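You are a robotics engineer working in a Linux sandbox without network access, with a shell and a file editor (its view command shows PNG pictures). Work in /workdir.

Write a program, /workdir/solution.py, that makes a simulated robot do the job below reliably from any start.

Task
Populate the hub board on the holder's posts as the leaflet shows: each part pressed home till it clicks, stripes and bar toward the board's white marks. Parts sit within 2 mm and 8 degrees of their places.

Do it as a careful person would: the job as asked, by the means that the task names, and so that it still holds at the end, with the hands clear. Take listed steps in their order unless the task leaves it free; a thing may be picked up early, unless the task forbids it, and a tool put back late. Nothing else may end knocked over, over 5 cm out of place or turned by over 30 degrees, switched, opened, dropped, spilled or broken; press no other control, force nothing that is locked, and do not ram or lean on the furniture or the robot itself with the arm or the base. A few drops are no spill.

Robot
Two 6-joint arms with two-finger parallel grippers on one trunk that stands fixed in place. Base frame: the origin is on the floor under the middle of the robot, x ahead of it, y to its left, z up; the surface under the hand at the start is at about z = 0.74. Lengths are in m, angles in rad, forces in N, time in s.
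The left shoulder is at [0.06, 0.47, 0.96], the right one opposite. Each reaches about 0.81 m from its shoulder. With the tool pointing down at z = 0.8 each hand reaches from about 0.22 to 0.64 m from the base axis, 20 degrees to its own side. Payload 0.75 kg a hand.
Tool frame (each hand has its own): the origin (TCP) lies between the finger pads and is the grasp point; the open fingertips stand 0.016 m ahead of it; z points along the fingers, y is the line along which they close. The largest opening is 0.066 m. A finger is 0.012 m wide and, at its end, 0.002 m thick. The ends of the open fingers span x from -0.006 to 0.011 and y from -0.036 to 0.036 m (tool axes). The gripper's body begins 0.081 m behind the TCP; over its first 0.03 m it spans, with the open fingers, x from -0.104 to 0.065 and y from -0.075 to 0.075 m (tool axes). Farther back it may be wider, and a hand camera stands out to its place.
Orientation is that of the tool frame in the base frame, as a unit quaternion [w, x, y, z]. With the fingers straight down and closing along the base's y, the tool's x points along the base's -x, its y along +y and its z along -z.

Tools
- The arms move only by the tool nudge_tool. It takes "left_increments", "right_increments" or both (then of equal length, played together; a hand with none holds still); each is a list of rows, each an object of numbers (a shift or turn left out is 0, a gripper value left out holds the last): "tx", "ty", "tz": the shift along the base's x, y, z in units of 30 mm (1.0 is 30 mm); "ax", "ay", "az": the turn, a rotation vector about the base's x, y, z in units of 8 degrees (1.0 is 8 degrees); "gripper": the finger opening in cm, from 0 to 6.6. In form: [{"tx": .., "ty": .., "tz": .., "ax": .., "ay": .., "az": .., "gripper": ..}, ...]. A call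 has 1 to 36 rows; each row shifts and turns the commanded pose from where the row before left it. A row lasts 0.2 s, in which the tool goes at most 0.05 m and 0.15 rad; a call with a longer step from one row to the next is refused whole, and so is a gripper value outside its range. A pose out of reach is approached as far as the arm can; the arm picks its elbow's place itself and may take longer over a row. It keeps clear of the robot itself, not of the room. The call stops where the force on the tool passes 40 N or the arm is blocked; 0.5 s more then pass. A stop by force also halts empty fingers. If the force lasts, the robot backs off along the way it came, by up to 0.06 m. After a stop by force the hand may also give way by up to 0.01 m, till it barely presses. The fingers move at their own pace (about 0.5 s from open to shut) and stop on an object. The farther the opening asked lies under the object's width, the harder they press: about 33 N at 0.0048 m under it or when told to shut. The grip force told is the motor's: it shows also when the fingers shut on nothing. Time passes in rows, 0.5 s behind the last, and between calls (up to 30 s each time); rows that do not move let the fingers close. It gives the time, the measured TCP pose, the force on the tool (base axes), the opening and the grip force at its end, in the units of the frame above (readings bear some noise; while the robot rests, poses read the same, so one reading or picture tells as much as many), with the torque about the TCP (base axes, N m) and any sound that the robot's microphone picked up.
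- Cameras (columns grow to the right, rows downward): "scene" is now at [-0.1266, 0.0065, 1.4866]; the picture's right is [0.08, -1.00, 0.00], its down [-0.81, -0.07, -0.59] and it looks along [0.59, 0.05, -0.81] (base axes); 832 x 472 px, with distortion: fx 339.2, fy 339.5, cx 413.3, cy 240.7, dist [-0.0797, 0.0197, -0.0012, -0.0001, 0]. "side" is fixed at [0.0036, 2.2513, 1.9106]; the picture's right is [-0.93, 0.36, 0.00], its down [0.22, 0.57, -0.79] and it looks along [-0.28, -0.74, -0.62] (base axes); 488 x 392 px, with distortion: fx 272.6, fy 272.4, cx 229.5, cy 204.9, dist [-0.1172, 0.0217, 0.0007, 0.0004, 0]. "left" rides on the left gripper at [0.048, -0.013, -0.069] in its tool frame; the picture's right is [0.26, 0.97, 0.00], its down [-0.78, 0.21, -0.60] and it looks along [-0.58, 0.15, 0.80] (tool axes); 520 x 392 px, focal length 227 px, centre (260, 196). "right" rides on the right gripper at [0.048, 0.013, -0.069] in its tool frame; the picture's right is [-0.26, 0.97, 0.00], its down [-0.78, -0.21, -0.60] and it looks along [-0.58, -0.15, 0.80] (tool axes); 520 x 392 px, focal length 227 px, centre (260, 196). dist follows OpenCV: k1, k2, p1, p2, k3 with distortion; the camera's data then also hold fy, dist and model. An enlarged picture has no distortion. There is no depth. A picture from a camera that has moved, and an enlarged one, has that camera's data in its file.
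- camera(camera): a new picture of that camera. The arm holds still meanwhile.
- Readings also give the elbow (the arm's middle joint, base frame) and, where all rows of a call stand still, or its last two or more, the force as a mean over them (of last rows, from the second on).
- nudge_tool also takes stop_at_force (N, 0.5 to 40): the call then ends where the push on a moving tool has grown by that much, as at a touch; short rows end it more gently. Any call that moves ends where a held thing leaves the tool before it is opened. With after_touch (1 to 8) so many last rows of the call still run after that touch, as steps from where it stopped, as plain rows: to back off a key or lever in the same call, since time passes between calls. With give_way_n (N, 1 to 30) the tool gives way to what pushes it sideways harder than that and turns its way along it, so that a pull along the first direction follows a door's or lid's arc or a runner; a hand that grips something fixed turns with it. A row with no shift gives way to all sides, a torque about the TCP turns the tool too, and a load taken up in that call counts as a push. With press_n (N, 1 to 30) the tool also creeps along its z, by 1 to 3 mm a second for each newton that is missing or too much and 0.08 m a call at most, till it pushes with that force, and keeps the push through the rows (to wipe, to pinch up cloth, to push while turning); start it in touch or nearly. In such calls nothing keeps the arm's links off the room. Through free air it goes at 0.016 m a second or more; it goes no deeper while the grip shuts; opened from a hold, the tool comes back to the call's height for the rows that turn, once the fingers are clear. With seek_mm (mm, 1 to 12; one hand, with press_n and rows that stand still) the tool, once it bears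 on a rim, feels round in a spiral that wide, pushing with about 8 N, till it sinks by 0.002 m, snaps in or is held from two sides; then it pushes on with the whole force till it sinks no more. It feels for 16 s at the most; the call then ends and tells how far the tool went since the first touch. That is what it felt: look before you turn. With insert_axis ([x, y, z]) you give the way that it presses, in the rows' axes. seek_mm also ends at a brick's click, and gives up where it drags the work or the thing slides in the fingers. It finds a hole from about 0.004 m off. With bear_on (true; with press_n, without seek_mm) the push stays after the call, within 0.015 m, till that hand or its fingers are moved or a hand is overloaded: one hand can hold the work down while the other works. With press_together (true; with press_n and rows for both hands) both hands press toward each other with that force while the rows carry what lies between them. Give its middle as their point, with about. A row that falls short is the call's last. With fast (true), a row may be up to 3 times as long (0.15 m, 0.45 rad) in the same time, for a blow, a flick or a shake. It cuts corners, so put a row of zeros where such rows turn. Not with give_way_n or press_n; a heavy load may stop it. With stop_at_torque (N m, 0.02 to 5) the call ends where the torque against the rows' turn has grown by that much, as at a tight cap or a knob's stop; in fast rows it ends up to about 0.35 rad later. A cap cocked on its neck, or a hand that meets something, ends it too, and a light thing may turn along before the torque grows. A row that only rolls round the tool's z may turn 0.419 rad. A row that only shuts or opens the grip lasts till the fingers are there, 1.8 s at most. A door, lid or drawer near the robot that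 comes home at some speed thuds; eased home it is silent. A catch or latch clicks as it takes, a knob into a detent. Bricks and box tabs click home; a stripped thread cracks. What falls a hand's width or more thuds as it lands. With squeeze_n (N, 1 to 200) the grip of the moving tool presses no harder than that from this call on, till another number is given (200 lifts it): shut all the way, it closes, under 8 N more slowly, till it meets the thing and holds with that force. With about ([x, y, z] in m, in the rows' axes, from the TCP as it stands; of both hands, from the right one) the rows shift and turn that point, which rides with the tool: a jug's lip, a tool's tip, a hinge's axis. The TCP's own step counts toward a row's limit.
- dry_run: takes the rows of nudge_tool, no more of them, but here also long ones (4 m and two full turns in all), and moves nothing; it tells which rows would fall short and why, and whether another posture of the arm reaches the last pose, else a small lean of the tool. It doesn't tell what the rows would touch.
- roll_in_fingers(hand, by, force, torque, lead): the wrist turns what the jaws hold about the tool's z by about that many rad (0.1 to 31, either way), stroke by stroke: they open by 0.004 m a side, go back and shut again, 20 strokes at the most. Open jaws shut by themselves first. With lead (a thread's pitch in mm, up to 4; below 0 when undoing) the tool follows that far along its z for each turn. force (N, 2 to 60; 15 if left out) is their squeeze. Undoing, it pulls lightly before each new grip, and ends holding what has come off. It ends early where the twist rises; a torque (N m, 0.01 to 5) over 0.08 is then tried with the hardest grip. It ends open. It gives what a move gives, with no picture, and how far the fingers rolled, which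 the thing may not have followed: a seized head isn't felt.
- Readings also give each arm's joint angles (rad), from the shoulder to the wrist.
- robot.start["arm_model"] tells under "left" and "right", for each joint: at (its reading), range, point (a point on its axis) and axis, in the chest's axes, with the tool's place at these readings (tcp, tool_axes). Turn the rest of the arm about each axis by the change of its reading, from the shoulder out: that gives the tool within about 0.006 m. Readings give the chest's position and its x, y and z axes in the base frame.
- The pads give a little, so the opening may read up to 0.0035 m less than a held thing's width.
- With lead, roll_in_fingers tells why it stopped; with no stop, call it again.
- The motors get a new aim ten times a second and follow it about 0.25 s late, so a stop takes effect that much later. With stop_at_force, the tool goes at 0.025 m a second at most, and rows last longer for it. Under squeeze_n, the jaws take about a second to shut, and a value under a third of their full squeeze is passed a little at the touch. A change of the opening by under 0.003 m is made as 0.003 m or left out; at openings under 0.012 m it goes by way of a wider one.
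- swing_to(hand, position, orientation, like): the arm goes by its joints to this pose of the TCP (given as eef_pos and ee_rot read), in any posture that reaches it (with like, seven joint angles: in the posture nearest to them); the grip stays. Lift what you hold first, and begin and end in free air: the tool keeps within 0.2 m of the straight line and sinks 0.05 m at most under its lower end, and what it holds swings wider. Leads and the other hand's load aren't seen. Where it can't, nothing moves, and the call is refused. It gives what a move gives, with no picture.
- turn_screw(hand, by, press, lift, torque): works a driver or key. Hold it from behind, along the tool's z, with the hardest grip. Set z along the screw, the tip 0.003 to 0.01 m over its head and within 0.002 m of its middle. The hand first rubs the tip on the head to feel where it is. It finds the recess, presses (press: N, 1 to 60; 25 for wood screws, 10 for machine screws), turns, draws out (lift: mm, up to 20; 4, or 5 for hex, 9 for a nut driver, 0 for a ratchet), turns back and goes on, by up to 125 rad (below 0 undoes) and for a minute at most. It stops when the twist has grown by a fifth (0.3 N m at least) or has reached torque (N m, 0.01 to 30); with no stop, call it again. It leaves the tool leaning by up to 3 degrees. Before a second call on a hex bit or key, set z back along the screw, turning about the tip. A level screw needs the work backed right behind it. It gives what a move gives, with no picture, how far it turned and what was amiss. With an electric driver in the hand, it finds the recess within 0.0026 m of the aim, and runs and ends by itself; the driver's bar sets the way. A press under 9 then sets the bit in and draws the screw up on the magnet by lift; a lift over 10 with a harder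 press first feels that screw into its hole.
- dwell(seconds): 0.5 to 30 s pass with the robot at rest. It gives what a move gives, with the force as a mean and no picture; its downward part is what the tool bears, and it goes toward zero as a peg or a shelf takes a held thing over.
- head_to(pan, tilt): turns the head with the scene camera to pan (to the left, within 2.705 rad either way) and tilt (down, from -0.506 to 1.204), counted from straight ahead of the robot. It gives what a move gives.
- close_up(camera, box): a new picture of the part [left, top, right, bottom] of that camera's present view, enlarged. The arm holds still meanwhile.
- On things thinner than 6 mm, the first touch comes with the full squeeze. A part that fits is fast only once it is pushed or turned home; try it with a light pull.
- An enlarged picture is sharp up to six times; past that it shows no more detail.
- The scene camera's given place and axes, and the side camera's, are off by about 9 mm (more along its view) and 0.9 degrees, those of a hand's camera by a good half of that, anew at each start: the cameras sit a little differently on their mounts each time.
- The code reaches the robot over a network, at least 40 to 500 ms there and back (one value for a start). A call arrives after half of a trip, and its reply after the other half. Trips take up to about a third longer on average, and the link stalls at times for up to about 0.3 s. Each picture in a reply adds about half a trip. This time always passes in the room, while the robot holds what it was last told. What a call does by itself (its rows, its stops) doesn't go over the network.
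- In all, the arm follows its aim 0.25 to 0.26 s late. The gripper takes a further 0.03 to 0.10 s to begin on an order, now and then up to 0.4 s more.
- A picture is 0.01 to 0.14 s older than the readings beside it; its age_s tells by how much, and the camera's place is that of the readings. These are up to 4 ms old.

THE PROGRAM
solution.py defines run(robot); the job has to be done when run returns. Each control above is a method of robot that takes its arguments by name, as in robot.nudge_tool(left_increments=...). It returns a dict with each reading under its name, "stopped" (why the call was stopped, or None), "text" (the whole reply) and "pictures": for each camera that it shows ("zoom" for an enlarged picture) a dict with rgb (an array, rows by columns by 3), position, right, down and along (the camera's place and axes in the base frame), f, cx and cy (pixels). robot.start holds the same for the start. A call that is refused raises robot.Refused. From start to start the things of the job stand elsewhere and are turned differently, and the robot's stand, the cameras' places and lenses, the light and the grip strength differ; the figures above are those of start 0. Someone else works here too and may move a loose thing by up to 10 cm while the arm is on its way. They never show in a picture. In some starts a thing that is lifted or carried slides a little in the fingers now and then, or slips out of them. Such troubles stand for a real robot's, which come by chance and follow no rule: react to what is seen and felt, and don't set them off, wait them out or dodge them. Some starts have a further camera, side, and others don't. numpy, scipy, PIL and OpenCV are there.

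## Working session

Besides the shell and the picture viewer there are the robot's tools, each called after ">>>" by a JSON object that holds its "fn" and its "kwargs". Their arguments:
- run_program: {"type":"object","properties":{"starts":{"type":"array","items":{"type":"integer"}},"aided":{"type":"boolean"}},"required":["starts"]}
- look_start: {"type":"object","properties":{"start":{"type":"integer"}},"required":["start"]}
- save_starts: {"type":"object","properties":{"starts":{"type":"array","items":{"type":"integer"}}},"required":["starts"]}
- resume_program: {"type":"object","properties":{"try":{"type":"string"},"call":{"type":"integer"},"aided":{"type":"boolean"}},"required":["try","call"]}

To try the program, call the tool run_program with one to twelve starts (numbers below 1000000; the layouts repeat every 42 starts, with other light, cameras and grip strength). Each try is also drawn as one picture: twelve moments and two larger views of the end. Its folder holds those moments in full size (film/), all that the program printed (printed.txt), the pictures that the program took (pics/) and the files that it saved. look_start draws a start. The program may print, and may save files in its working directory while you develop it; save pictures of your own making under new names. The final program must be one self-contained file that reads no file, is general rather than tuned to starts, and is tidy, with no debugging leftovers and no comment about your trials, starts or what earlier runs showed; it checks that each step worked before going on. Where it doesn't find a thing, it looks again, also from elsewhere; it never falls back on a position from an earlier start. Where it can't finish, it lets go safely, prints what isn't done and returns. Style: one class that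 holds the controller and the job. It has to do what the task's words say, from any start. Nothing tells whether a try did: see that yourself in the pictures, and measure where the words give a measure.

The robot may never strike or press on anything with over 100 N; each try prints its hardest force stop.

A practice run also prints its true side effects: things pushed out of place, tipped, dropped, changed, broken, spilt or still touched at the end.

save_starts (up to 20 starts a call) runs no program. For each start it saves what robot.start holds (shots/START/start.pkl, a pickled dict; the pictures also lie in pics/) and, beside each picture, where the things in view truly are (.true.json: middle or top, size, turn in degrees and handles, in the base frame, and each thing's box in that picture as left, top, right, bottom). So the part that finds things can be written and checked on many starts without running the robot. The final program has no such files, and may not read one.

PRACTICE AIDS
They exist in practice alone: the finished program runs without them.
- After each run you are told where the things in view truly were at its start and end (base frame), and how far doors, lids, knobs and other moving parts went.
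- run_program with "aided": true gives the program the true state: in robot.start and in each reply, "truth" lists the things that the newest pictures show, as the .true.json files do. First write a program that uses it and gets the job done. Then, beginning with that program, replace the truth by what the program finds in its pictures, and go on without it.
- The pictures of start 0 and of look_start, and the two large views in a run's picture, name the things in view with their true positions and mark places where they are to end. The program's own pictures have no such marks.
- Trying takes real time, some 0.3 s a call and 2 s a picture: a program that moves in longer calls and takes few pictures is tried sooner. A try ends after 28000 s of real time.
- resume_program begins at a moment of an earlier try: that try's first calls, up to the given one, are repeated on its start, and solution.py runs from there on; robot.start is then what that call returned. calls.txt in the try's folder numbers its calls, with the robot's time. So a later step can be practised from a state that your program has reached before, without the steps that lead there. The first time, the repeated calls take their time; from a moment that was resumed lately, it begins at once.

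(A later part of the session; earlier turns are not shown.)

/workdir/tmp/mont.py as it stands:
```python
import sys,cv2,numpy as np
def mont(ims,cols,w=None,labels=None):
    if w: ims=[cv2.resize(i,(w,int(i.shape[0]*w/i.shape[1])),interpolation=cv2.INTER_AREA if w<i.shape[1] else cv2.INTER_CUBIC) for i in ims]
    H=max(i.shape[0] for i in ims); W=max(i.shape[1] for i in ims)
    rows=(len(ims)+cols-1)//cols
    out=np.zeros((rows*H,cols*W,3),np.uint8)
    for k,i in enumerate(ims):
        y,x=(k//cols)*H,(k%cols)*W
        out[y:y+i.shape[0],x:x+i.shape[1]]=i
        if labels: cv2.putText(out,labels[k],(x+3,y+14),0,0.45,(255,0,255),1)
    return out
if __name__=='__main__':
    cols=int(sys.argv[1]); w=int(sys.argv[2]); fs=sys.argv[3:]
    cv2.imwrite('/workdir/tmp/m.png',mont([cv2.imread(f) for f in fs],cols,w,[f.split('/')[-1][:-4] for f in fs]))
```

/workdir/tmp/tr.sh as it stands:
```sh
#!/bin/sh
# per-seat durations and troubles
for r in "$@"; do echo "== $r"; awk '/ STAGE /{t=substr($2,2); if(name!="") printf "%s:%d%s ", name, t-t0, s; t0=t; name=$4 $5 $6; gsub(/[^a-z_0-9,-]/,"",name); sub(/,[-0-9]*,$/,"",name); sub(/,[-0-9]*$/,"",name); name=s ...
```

>>> {"fn": "run_program", "kwargs": {"starts": [41,232,238,244,236,225,247,248,249,250,217,219], "aided": true}}

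```text
start 41: the program ran to its end; ended at 3651 s after 1441 calls; force stops 0; side effects: none; picture: runs/049_start41/film.png
truly, at the start (base frame, m): large hub board middle [0.516, 0.045, 0.769], turned -90.0 degrees; upright usb socket middle [0.37, -0.064, 0.753], turned 125.0 degrees; square usb socket middle [0.26, 0.022, 0.75], turned -107.0 degrees; box fuse middle [0.338, 0.107, 0.752], turned 81.0 degrees; large capacitor middle [0.345, -0.113, 0.756], turned 77.0 degrees; upright usb socket middle [0.568, -0.166, 0.753], turned 138.0 degrees; upright usb socket middle [0.482, -0.285, 0.753], turned 161.0 degrees; box fuse middle [0.299, -0.35, 0.742], turned -47.0 degrees; power jack middle [0.295, -0.072, 0.755], turned 159.0 degrees; chip module middle [0.311, -0.223, 0.756], turned 114.0 degrees; box fuse middle [0.35, -0.154, 0.752], turned -23.0 degrees; choke coil middle [0.443, -0.255, 0.763], turned -90.0 degrees; upright usb socket middle [0.401, -0.321, 0.753], turned -104.0 degrees; hub kit board middle [0.441, -0.105, 0.752], turned -90.0 degrees; board holder middle [0.471, -0.105, 0.761], turned -90.0 degrees
truly, at the end (base frame, m): large hub board middle [0.467, -0.108, 0.772], turned -91.0 degrees; upright usb socket middle [0.425, -0.093, 0.774], turned -91.0 degrees; small capacitor middle [0.463, -0.094, 0.773], turned -91.0 degrees; box fuse middle [0.444, -0.122, 0.772], turned 89.0 degrees; square usb socket middle [0.509, -0.072, 0.775], turned -91.0 degrees; box fuse middle [0.444, -0.15, 0.772], turned 90.0 degrees; small capacitor middle [0.464, -0.066, 0.773], turned -90.0 degrees; large capacitor middle [0.485, -0.078, 0.777], turned -91.0 degrees; upright usb socket middle [0.425, -0.121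, 0.774], turned -91.0 degrees; tall crystal middle [0.483, -0.108, 0.774], turned -92.0 degrees; small capacitor middle [0.463, -0.122, 0.773], turned -91.0 degrees; upright usb socket middle [0.426, -0.065, 0.774], turned -91.0 degrees; box fuse middle [0.444, -0.094, 0.772], turned 89.0 degrees; power jack middle [0.508, -0.146, 0.774], turned -91.0 degrees; chip module middle [0.507, -0.109, 0.778], turned -90.0 degrees; small capacitor middle [0.463, -0.15, 0.773], turned -91.0 degrees
filled 18

start 232: the program ran to its end; ended at 3886 s after 1542 calls; force stops 0; side effects: none; picture: runs/049_start232/film.png
truly, at the start (base frame, m): large hub board middle [0.516, 0.145, 0.769], turned -90.0 degrees; upright usb socket middle [0.369, 0.192, 0.764], turned -70.0 degrees; small capacitor middle [0.342, 0.009, 0.754], turned 95.0 degrees; square usb socket middle [0.368, -0.003, 0.755], turned 62.0 degrees; small capacitor middle [0.354, 0.061, 0.754], turned 117.0 degrees; large capacitor middle [0.6, 0.156, 0.749], turned 24.0 degrees; upright usb socket middle [0.298, 0.152, 0.753], turned 123.0 degrees; tall crystal middle [0.307, -0.011, 0.752], turned 49.0 degrees; small capacitor middle [0.285, 0.068, 0.744], turned 158.0 degrees; upright usb socket middle [0.267, -0.149, 0.743], turned 179.0 degrees; box fuse middle [0.323, -0.211, 0.752], turned -13.0 degrees; power jack middle [0.625, 0.087, 0.749], turned 15.0 degrees; chip module middle [0.327, -0.168, 0.756], turned -179.0 degrees; small capacitor middle [0.533, -0.207, 0.754], turned 92.0 degrees; box fuse middle [0.344, -0.091, 0.752], turned -117.0 degrees; choke coil middle [0.525, -0.136, 0.756], turned 135.0 degrees
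truly, at the end (base frame, m): large hub board middle [0.477, -0.002, 0.772], turned -92.0 degrees; upright usb socket middle [0.436, 0.013, 0.774], turned -92.0 degrees; small capacitor middle [0.475, 0.04, 0.773], turned -93.0 degrees; box fuse middle [0.453, -0.043, 0.772], turned 88.0 degrees; square usb socket middle [0.52, 0.034, 0.775], turned -92.0 degrees; box fuse middle [0.455, 0.013, 0.772], turned -92.0 degrees; small capacitor middle [0.474, 0.012, 0.773], turned -92.0 degrees; large capacitor middle [0.495, 0.028, 0.777], turned -92.0 degrees; upright usb socket middle [0.435, -0.015, 0.774], turned -91.0 degrees; tall crystal middle [0.493, -0.002, 0.774], turned -92.0 degrees; small capacitor middle [0.472, -0.044, 0.773], turned -93.0 degrees; upright usb socket middle [0.434, -0.043, 0.774], turned -92.0 degrees; box fuse middle [0.454, -0.015, 0.772], turned -92.0 degrees; power jack middle [0.517, -0.04, 0.774], turned -92.0 degrees; chip module middle [0.517, -0.003, 0.778], turned -92.0 degrees; small capacitor middle [0.473, -0.016, 0.773], turned -92.0 degrees
filled 18

start 238: the program ran to its end; ended at 4366 s after 1656 calls; force stops 0; side effects: none; picture: runs/049_start238/film.png
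truly, at the start (base frame, m): large hub board middle [0.516, 0.145, 0.769], turned -90.0 degrees; upright usb socket middle [0.354, -0.08, 0.753], turned -140.0 degrees; small capacitor middle [0.306, 0.032, 0.754], turned 9.0 degrees; box fuse middle [0.347, 0.009, 0.752], turned 6.0 degrees; square usb socket middle [0.356, 0.037, 0.755], turned -49.0 degrees; box fuse middle [0.411, 0.133, 0.762], turned 116.0 degrees; small capacitor middle [0.578, -0.056, 0.754], turned -74.0 degrees; large capacitor middle [0.626, 0.04, 0.746], turned -58.0 degrees; upright usb socket middle [0.287, 0.092, 0.748], turned 122.0 degrees; tall crystal middle [0.3, 0.202, 0.752], turned -8.0 degrees; small capacitor middle [0.371, 0.008, 0.754], turned -2.0 degrees; upright usb socket middle [0.559, -0.156, 0.753], turned 157.0 degrees; power jack middle [0.468, -0.098, 0.755], turned 111.0 degrees; chip module middle [0.507, -0.174, 0.756], turned 16.0 degrees; small capacitor middle [0.334, -0.207, 0.754], turned 41.0 degrees; box fuse middle [0.341, 0.069, 0.752], turned 77.0 degrees
truly, at the end (base frame, m): large hub board middle [0.47, -0.008, 0.772], turned -91.0 degrees; upright usb socket middle [0.428, -0.022, 0.774], turned -90.0 degrees; small capacitor middle [0.466, 0.006, 0.773], turned -90.0 degrees; box fuse middle [0.447, 0.034, 0.772], turned 89.0 degrees; square usb socket middle [0.511, 0.028, 0.775], turned -91.0 degrees; box fuse middle [0.447, -0.022, 0.772], turned -91.0 degrees; small capacitor middle [0.465, -0.05, 0.773], turned -91.0 degrees; large capacitor middle [0.487, 0.021, 0.777], turned -90.0 degrees; upright usb socket middle [0.428, 0.034, 0.774], turned -90.0 degrees; tall crystal middle [0.486, -0.009, 0.774], turned -89.0 degrees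; small capacitor middle [0.466, -0.022, 0.773], turned -91.0 degrees; upright usb socket middle [0.428, 0.006, 0.774], turned -91.0 degrees; box fuse middle [0.446, -0.05, 0.772], turned -90.0 degrees; power jack middle [0.51, -0.046, 0.774], turned -90.0 degrees; chip module middle [0.51, -0.009, 0.778], turned -91.0 degrees; small capacitor middle [0.466, 0.034, 0.773], turned -92.0 degrees
filled 18

start 244: the program ran to its end; ended at 4350 s after 1723 calls; force stops 8, the hardest at 40 N; side effects: none; picture: runs/049_start244/film.png
truly, at the start (base frame, m): large hub board middle [0.566, 0.245, 0.769], turned -90.0 degrees; upright usb socket middle [0.343, 0.278, 0.753], turned 13.0 degrees; small capacitor middle [0.42, 0.121, 0.754], turned 35.0 degrees; box fuse middle [0.488, 0.259, 0.752], turned -66.0 degrees; square usb socket middle [0.679, 0.299, 0.745], turned 86.0 degrees; box fuse middle [0.471, 0.339, 0.742], turned 179.0 degrees; small capacitor middle [0.393, 0.092, 0.754], turned -43.0 degrees; large capacitor middle [0.631, 0.057, 0.756], turned 164.0 degrees; upright usb socket middle [0.419, 0.18, 0.753], turned -86.0 degrees; tall crystal middle [0.347, 0.118, 0.752], turned 108.0 degrees; small capacitor middle [0.417, 0.333, 0.744], turned 12.0 degrees; upright usb socket middle [0.379, -0.028, 0.753], turned -93.0 degrees; box fuse middle [0.52, -0.094, 0.752], turned 134.0 degrees; power jack middle [0.39, 0.173, 0.755], turned 138.0 degrees; chip module middle [0.357, -0.062, 0.756], turned -29.0 degrees; small capacitor middle [0.411, -0.1, 0.763], turned 62.0 degrees
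truly, at the end (base frame, m): large hub board middle [0.52, 0.107, 0.772], turned -87.0 degrees; upright usb socket middle [0.477, 0.119, 0.774], turned -86.0 degrees; small capacitor middle [0.513, 0.149, 0.773], turned -88.0 degrees; box fuse middle [0.496, 0.12, 0.772], turned 91.0 degrees; square usb socket middle [0.559, 0.147, 0.775], turned -87.0 degrees; box fuse middle [0.499, 0.064, 0.772], turned -87.0 degrees; small capacitor middle [0.515, 0.121, 0.773], turned -87.0 degrees; large capacitor middle [0.535, 0.138, 0.777], turned -87.0 degrees; upright usb socket middle [0.475, 0.147, 0.774], turned -87.0 degrees; tall crystal middle [0.536, 0.108, 0.774], turned -85.0 degrees; small capacitor middle [0.517, 0.093, 0.773], turned -86.0 degrees; upright usb socket middle [0.479, 0.091, 0.774], turned -87.0 degrees; box fuse middle [0.494, 0.148, 0.772], turned -85.0 degrees; power jack middle [0.563, 0.073, 0.774], turned -86.0 degrees; chip module middle [0.558, 0.109, 0.778], turned -87.0 degrees; small capacitor middle [0.518, 0.065, 0.773], turned -87.0 degrees
filled 18

start 236: the program ran to its end; ended at 2704 s after 1253 calls; force stops 0; side effects: none; picture: runs/049_start236/film.png
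truly, at the start (base frame, m): large hub board middle [0.516, 0.145, 0.769], turned -90.0 degrees; upright usb socket middle [0.371, 0.034, 0.753], turned 1.0 degrees; small capacitor middle [0.318, -0.116, 0.754], turned 61.0 degrees; box fuse middle [0.371, 0.103, 0.761], turned 152.0 degrees; square usb socket middle [0.297, 0.128, 0.755], turned 76.0 degrees; box fuse middle [0.28, -0.001, 0.742], turned -12.0 degrees; small capacitor middle [0.374, -0.049, 0.754], turned 58.0 degrees; large capacitor middle [0.304, 0.03, 0.756], turned 54.0 degrees; upright usb socket middle [0.61, 0.119, 0.743], turned 104.0 degrees; tall crystal middle [0.269, 0.074, 0.742], turned -174.0 degrees; small capacitor middle [0.277, -0.132, 0.744], turned -179.0 degrees; upright usb socket middle [0.48, -0.184, 0.753], turned -156.0 degrees; power jack middle [0.331, 0.021, 0.755], turned 95.0 degrees; chip module middle [0.476, -0.136, 0.756], turned 124.0 degrees; small capacitor middle [0.344, -0.24, 0.744], turned 158.0 degrees; box fuse middle [0.384, 0.064, 0.752], turned -113.0 degrees
truly, at the end (base frame, m): large hub board middle [0.469, -0.004, 0.772], turned -90.0 degrees; upright usb socket middle [0.427, -0.018, 0.774], turned -91.0 degrees; small capacitor middle [0.465, 0.01, 0.773], turned -90.0 degrees; box fuse middle [0.446, 0.01, 0.772], turned -90.0 degrees; square usb socket middle [0.51, 0.033, 0.775], turned -90.0 degrees; box fuse middle [0.446, -0.046, 0.772], turned 88.0 degrees; small capacitor middle [0.465, -0.018, 0.773], turned -89.0 degrees; large capacitor middle [0.486, 0.026, 0.777], turned -89.0 degrees; upright usb socket middle [0.427, -0.046, 0.774], turned -90.0 degrees; tall crystal middle [0.485, -0.004, 0.774], turned -90.0 degrees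; small capacitor middle [0.465, -0.046, 0.773], turned -89.0 degrees; upright usb socket middle [0.427, 0.038, 0.774], turned -90.0 degrees; box fuse middle [0.446, 0.038, 0.772], turned -89.0 degrees; power jack middle [0.51, -0.041, 0.774], turned -90.0 degrees; chip module middle [0.509, -0.004, 0.778], turned -90.0 degrees; small capacitor middle [0.465, 0.038, 0.773], turned -90.0 degrees
filled 18

start 225: the program ran to its end; ended at 3130 s after 1292 calls; force stops 0; side effects: none; picture: runs/049_start225/film.png
truly, at the start (base frame, m): large hub board middle [0.516, 0.195, 0.769], turned -90.0 degrees; upright usb socket middle [0.436, 0.155, 0.753], turned 9.0 degrees; box fuse middle [0.355, 0.08, 0.752], turned -155.0 degrees; square usb socket middle [0.31, 0.012, 0.755], turned -69.0 degrees; box fuse middle [0.351, 0.115, 0.752], turned -47.0 degrees; small capacitor middle [0.384, 0.028, 0.754], turned 15.0 degrees; large capacitor middle [0.325, 0.106, 0.756], turned -26.0 degrees; upright usb socket middle [0.298, 0.168, 0.753], turned -165.0 degrees; tall crystal middle [0.348, -0.043, 0.756], turned 160.0 degrees; upright usb socket middle [0.333, -0.093, 0.753], turned 11.0 degrees; box fuse middle [0.408, -0.213, 0.742], turned -167.0 degrees; power jack middle [0.321, -0.068, 0.755], turned -9.0 degrees; chip module middle [0.52, -0.137, 0.756], turned -137.0 degrees; small capacitor middle [0.308, -0.202, 0.744], turned 70.0 degrees; box fuse middle [0.312, 0.062, 0.752], turned 101.0 degrees; choke coil middle [0.481, -0.088, 0.756], turned 0.0 degrees
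truly, at the end (base frame, m): large hub board middle [0.467, 0.046, 0.772], turned -89.0 degrees; upright usb socket middle [0.424, 0.059, 0.774], turned -89.0 degrees; small capacitor middle [0.462, 0.088, 0.773], turned -90.0 degrees; box fuse middle [0.443, 0.06, 0.772], turned 90.0 degrees; square usb socket middle [0.507, 0.083, 0.775], turned -90.0 degrees; box fuse middle [0.444, 0.032, 0.772], turned -90.0 degrees; small capacitor middle [0.462, 0.06, 0.773], turned -90.0 degrees; large capacitor middle [0.483, 0.076, 0.777], turned -89.0 degrees; upright usb socket middle [0.425, 0.031, 0.774], turned -90.0 degrees; tall crystal middle [0.483, 0.046, 0.774], turned 90.0 degrees; small capacitor middle [0.463, 0.032, 0.773], turned -89.0 degrees; upright usb socket middle [0.424, 0.087, 0.774], turned -89.0 degrees; box fuse middle [0.444, 0.004, 0.772], turned 90.0 degrees; power jack middle [0.508, 0.009, 0.774], turned -89.0 degrees; chip module middle [0.507, 0.046, 0.778], turned -89.0 degrees; small capacitor middle [0.463, 0.004, 0.773], turned -90.0 degrees
filled 18

start 247: the program ran to its end; ended at 2582 s after 1216 calls; force stops 0; side effects: none; picture: runs/049_start247/film.png
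truly, at the start (base frame, m): large hub board middle [0.516, 0.145, 0.769], turned -90.0 degrees; upright usb socket middle [0.269, -0.106, 0.747], turned -33.0 degrees; small capacitor middle [0.279, 0.153, 0.744], turned 81.0 degrees; box fuse middle [0.302, 0.043, 0.752], turned -45.0 degrees; square usb socket middle [0.435, 0.106, 0.755], turned 8.0 degrees; box fuse middle [0.571, 0.026, 0.752], turned -74.0 degrees; small capacitor middle [0.343, 0.027, 0.754], turned 135.0 degrees; large capacitor middle [0.378, -0.068, 0.756], turned -158.0 degrees; upright usb socket middle [0.362, 0.225, 0.749], turned 177.0 degrees; tall crystal middle [0.36, 0.067, 0.752], turned -179.0 degrees; small capacitor middle [0.323, 0.004, 0.754], turned -14.0 degrees; upright usb socket middle [0.297, -0.129, 0.753], turned -164.0 degrees; power jack middle [0.57, 0.064, 0.755], turned 28.0 degrees; chip module middle [0.401, -0.155, 0.758], turned -90.0 degrees; small capacitor middle [0.504, -0.202, 0.754], turned 97.0 degrees; choke coil middle [0.495, -0.162, 0.756], turned 19.0 degrees
truly, at the end (base frame, m): large hub board middle [0.47, -0.004, 0.772], turned -91.0 degrees; upright usb socket middle [0.428, 0.038, 0.774], turned -91.0 degrees; small capacitor middle [0.465, -0.046, 0.773], turned -91.0 degrees; box fuse middle [0.446, -0.018, 0.772], turned -93.0 degrees; square usb socket middle [0.511, 0.032, 0.775], turned -93.0 degrees; box fuse middle [0.447, 0.01, 0.772], turned -92.0 degrees; small capacitor middle [0.466, 0.038, 0.773], turned -91.0 degrees; large capacitor middle [0.487, 0.025, 0.777], turned -91.0 degrees; upright usb socket middle [0.427, -0.018, 0.774], turned -90.0 degrees; tall crystal middle [0.486, -0.005, 0.774], turned -91.0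 degrees; small capacitor middle [0.466, 0.01, 0.773], turned -91.0 degrees; upright usb socket middle [0.427, -0.046, 0.774], turned -91.0 degrees; box fuse middle [0.446, -0.046, 0.772], turned -89.0 degrees; power jack middle [0.51, -0.042, 0.774], turned -90.0 degrees; chip module middle [0.51, -0.005, 0.778], turned -91.0 degrees; small capacitor middle [0.465, -0.018, 0.773], turned -91.0 degrees
filled 18

start 248: the program ran to its end; ended at 2768 s after 1118 calls; force stops 1, the hardest at 40 N; side effects: none; picture: runs/049_start248/film.png
truly, at the start (base frame, m): large hub board middle [0.516, 0.145, 0.769], turned -90.0 degrees; upright usb socket middle [0.295, -0.001, 0.753], turned -169.0 degrees; small capacitor middle [0.317, -0.091, 0.754], turned 82.0 degrees; square usb socket middle [0.36, -0.022, 0.755], turned -95.0 degrees; box fuse middle [0.297, 0.118, 0.752], turned 27.0 degrees; small capacitor middle [0.339, -0.069, 0.754], turned -58.0 degrees; large capacitor middle [0.32, 0.047, 0.756], turned 19.0 degrees; upright usb socket middle [0.361, 0.038, 0.753], turned 154.0 degrees; tall crystal middle [0.589, 0.02, 0.752], turned -127.0 degrees; small capacitor middle [0.58, 0.052, 0.754], turned 32.0 degrees; upright usb socket middle [0.306, -0.152, 0.753], turned -74.0 degrees; power jack middle [0.384, 0.077, 0.755], turned -63.0 degrees; chip module middle [0.516, -0.144, 0.756], turned -1.0 degrees; box fuse middle [0.299, -0.046, 0.752], turned -141.0 degrees; choke coil middle [0.443, -0.155, 0.763], turned -90.0 degrees; upright usb socket middle [0.321, -0.228, 0.749], turned 0.0 degrees
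truly, at the end (base frame, m): large hub board middle [0.469, -0.005, 0.772], turned -90.0 degrees; upright usb socket middle [0.427, -0.02, 0.774], turned -90.0 degrees; small capacitor middle [0.465, -0.019, 0.773], turned -89.0 degrees; box fuse middle [0.446, -0.047, 0.772], turned 90.0 degrees; square usb socket middle [0.51, 0.032, 0.775], turned -90.0 degrees; box fuse middle [0.446, 0.037, 0.772], turned -90.0 degrees; small capacitor middle [0.465, 0.037, 0.773], turned -89.0 degrees; large capacitor middle [0.486, 0.025, 0.777], turned -91.0 degrees; upright usb socket middle [0.427, 0.008, 0.774], turned -90.0 degrees; tall crystal middle [0.485, -0.005, 0.774], turned -89.0 degrees; small capacitor middle [0.465, -0.047, 0.773], turned -90.0 degrees; upright usb socket middle [0.427, 0.036, 0.774], turned -90.0 degrees; box fuse middle [0.446, -0.019, 0.772], turned -89.0 degrees; power jack middle [0.51, -0.042, 0.774], turned -90.0 degrees; chip module middle [0.509, -0.005, 0.778], turned -90.0 degrees; small capacitor middle [0.465, 0.009, 0.773], turned -90.0 degrees
filled 18

start 249: the program did not end by itself; ended at 383 s after 123 calls; force stops 0; side effects: none; picture: runs/049_start249/film.png
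truly, at the start (base frame, m): large hub board middle [0.516, 0.145, 0.769], turned -90.0 degrees; upright usb socket middle [0.352, -0.091, 0.753], turned 93.0 degrees; small capacitor middle [0.445, 0.162, 0.754], turned -36.0 degrees; box fuse middle [0.347, 0.019, 0.752], turned 93.0 degrees; square usb socket middle [0.299, 0.069, 0.755], turned -134.0 degrees; box fuse middle [0.384, 0.008, 0.752], turned 169.0 degrees; small capacitor middle [0.613, 0.162, 0.744], turned -52.0 degrees; large capacitor middle [0.343, -0.065, 0.756], turned -8.0 degrees; upright usb socket middle [0.435, 0.09, 0.753], turned 174.0 degrees; tall crystal middle [0.257, 0.022, 0.742], turned -102.0 degrees; small capacitor middle [0.301, -0.077, 0.754], turned 17.0 degrees; upright usb socket middle [0.486, -0.146, 0.753], turned -12.0 degrees; box fuse middle [0.349, -0.239, 0.742], turned 34.0 degrees; power jack middle [0.34, -0.014, 0.755], turned 49.0 degrees; chip module middle [0.26, -0.128, 0.746], turned 82.0 degrees; small capacitor middle [0.46, -0.279, 0.744], turned -44.0 degrees
truly, at the end (base frame, m): large hub board middle [0.516, 0.145, 0.769], turned -90.0 degrees; upright usb socket middle [0.352, -0.091, 0.753], turned 93.0 degrees; small capacitor middle [0.445, 0.162, 0.754], turned -36.0 degrees; square usb socket middle [0.299, 0.069, 0.755], turned -134.0 degrees; small capacitor middle [0.613, 0.162, 0.744], turned -52.0 degrees; large capacitor middle [0.343, -0.065, 0.756], turned -8.0 degrees; upright usb socket middle [0.435, 0.09, 0.753], turned 174.0 degrees; tall crystal middle [0.257, 0.022, 0.742], turned -102.0 degrees; upright usb socket middle [0.486, -0.146, 0.753], turned -12.0 degrees; power jack middle [0.34, -0.014, 0.755], turned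 49.0 degrees; chip module middle [0.26, -0.128, 0.746], turned 82.0 degrees; choke coil middle [0.268, -0.201, 0.746], turned 142.0 degrees; upright usb socket middle [0.462, -0.238, 0.743], turned 121.0 degrees; board holder middle [0.471, -0.005, 0.761], turned -90.0 degrees; hub kit board middle [0.441, -0.005, 0.752], turned -90.0 degrees; hub board leaflet middle [0.762, -0.005, 0.873], turned -106.0 degrees

start 250: the program ran to its end; ended at 3206 s after 1412 calls; force stops 0; side effects: none; picture: runs/049_start250/film.png
truly, at the start (base frame, m): large hub board middle [0.516, 0.245, 0.769], turned -90.0 degrees; upright usb socket middle [0.326, 0.285, 0.763], turned -90.0 degrees; small capacitor middle [0.438, 0.217, 0.754], turned -20.0 degrees; box fuse middle [0.336, 0.032, 0.752], turned 122.0 degrees; square usb socket middle [0.377, 0.031, 0.755], turned 76.0 degrees; box fuse middle [0.364, 0.055, 0.752], turned -146.0 degrees; small capacitor middle [0.316, 0.329, 0.744], turned -161.0 degrees; large capacitor middle [0.297, 0.213, 0.756], turned 66.0 degrees; upright usb socket middle [0.348, 0.124, 0.753], turned -156.0 degrees; tall crystal middle [0.381, 0.122, 0.752], turned -31.0 degrees; small capacitor middle [0.433, 0.295, 0.757], turned 5.0 degrees; upright usb socket middle [0.533, -0.027, 0.753], turned 156.0 degrees; box fuse middle [0.314, -0.172, 0.742], turned -118.0 degrees; power jack middle [0.373, 0.091, 0.755], turned -46.0 degrees; chip module middle [0.324, -0.066, 0.756], turned 77.0 degrees; small capacitor middle [0.504, -0.164, 0.744], turned -26.0 degrees
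truly, at the end (base frame, m): large hub board middle [0.47, 0.096, 0.772], turned -90.0 degrees; upright usb socket middle [0.428, 0.054, 0.774], turned -91.0 degrees; small capacitor middle [0.466, 0.138, 0.773], turned -91.0 degrees; box fuse middle [0.447, 0.082, 0.772], turned 89.0 degrees; square usb socket middle [0.511, 0.133, 0.775], turned -90.0 degrees; box fuse middle [0.447, 0.11, 0.772], turned -90.0 degrees; small capacitor middle [0.466, 0.11, 0.773], turned -91.0 degrees; large capacitor middle [0.487, 0.126, 0.777], turned -90.0 degrees; upright usb socket middle [0.428, 0.138, 0.774], turned -90.0 degrees; tall crystal middle [0.486, 0.096, 0.774], turned -91.0 degrees; small capacitor middle [0.466, 0.082, 0.773], turned -91.0 degrees; upright usb socket middle [0.428, 0.11, 0.774], turned -90.0 degrees; box fuse middle [0.447, 0.054, 0.772], turned -90.0 degrees; power jack middle [0.511, 0.059, 0.774], turned -89.0 degrees; chip module middle [0.51, 0.096, 0.778], turned -90.0 degrees; small capacitor middle [0.466, 0.054, 0.773], turned -91.0 degrees
filled 18

start 217: the program ran to its end; ended at 3456 s after 1444 calls; force stops 1, the hardest at 40 N; side effects: none; picture: runs/049_start217/film.png
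truly, at the start (base frame, m): large hub board middle [0.516, 0.045, 0.769], turned -90.0 degrees; upright usb socket middle [0.281, 0.069, 0.751], turned -3.0 degrees; small capacitor middle [0.34, -0.107, 0.754], turned -57.0 degrees; box fuse middle [0.412, 0.123, 0.744], turned 38.0 degrees; square usb socket middle [0.274, 0.047, 0.746], turned -96.0 degrees; box fuse middle [0.299, -0.115, 0.752], turned 26.0 degrees; small capacitor middle [0.324, -0.143, 0.754], turned 14.0 degrees; large capacitor middle [0.586, -0.115, 0.756], turned 7.0 degrees; upright usb socket middle [0.44, 0.09, 0.753], turned -77.0 degrees; tall crystal middle [0.604, -0.036, 0.742], turned -9.0 degrees; small capacitor middle [0.359, -0.146, 0.754], turned -61.0 degrees; upright usb socket middle [0.487, -0.252, 0.753], turned -70.0 degrees; power jack middle [0.569, -0.07, 0.755], turned 105.0 degrees; chip module middle [0.325, -0.23, 0.756], turned -34.0 degrees; small capacitor middle [0.321, -0.38, 0.744], turned -3.0 degrees; box fuse middle [0.332, -0.066, 0.752], turned -117.0 degrees
truly, at the end (base frame, m): large hub board middle [0.469, -0.106, 0.772], turned -90.0 degrees; upright usb socket middle [0.427, -0.064, 0.774], turned -90.0 degrees; small capacitor middle [0.466, -0.12, 0.773], turned -90.0 degrees; box fuse middle [0.447, -0.148, 0.772], turned 91.0 degrees; square usb socket middle [0.51, -0.068, 0.775], turned -90.0 degrees; box fuse middle [0.446, -0.064, 0.772], turned 91.0 degrees; small capacitor middle [0.465, -0.064, 0.773], turned -90.0 degrees; large capacitor middle [0.486, -0.076, 0.777], turned -90.0 degrees; upright usb socket middle [0.427, -0.092, 0.774], turned -90.0 degrees; tall crystal middle [0.485, -0.106, 0.774], turned 90.0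 degrees; small capacitor middle [0.465, -0.092, 0.773], turned -88.0 degrees; upright usb socket middle [0.428, -0.12, 0.774], turned -90.0 degrees; box fuse middle [0.446, -0.092, 0.772], turned 90.0 degrees; power jack middle [0.511, -0.142, 0.774], turned -91.0 degrees; chip module middle [0.509, -0.105, 0.778], turned -90.0 degrees; small capacitor middle [0.466, -0.148, 0.773], turned -89.0 degrees
filled 18

start 219: the program ran to its end; ended at 3097 s after 1306 calls; force stops 0; side effects: none; picture: runs/049_start219/film.png
truly, at the start (base frame, m): large hub board middle [0.516, 0.145, 0.769], turned -90.0 degrees; upright usb socket middle [0.601, 0.047, 0.751], turned -17.0 degrees; small capacitor middle [0.441, 0.175, 0.754], turned 14.0 degrees; box fuse middle [0.3, -0.022, 0.752], turned -16.0 degrees; square usb socket middle [0.316, 0.03, 0.755], turned -123.0 degrees; box fuse middle [0.285, -0.118, 0.742], turned -17.0 degrees; small capacitor middle [0.33, 0.078, 0.754], turned 96.0 degrees; large capacitor middle [0.332, -0.09, 0.756], turned 26.0 degrees; upright usb socket middle [0.61, 0.163, 0.743], turned 29.0 degrees; tall crystal middle [0.276, 0.043, 0.742], turned -165.0 degrees; small capacitor middle [0.473, -0.099, 0.754], turned 25.0 degrees; upright usb socket middle [0.487, -0.166, 0.753], turned 21.0 degrees; power jack middle [0.328, 0.057, 0.755], turned -70.0 degrees; chip module middle [0.533, -0.135, 0.756], turned 103.0 degrees; small capacitor middle [0.456, -0.261, 0.744], turned 141.0 degrees; box fuse middle [0.369, -0.005, 0.752], turned 47.0 degrees
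truly, at the end (base frame, m): large hub board middle [0.468, -0.007, 0.772], turned -91.0 degrees; upright usb socket middle [0.426, -0.048, 0.774], turned -91.0 degrees; small capacitor middle [0.464, -0.021, 0.773], turned -90.0 degrees; box fuse middle [0.446, 0.007, 0.772], turned -92.0 degrees; square usb socket middle [0.51, 0.03, 0.775], turned -90.0 degrees; box fuse middle [0.445, -0.049, 0.772], turned -91.0 degrees; small capacitor middle [0.464, -0.049, 0.773], turned -91.0 degrees; large capacitor middle [0.486, 0.023, 0.777], turned -91.0 degrees; upright usb socket middle [0.427, 0.036, 0.774], turned -90.0 degrees; tall crystal middle [0.484, -0.007, 0.774], turned -90.0 degrees; small capacitor middle [0.465, 0.035, 0.773], turned -90.0 degrees; upright usb socket middle [0.426, -0.02, 0.774], turned -90.0 degrees; box fuse middle [0.446, 0.035, 0.772], turned 91.0 degrees; power jack middle [0.509, -0.044, 0.774], turned -91.0 degrees; chip module middle [0.508, -0.007, 0.778], turned -90.0 degrees; small capacitor middle [0.465, 0.007, 0.773], turned -90.0 degrees
filled 18
```

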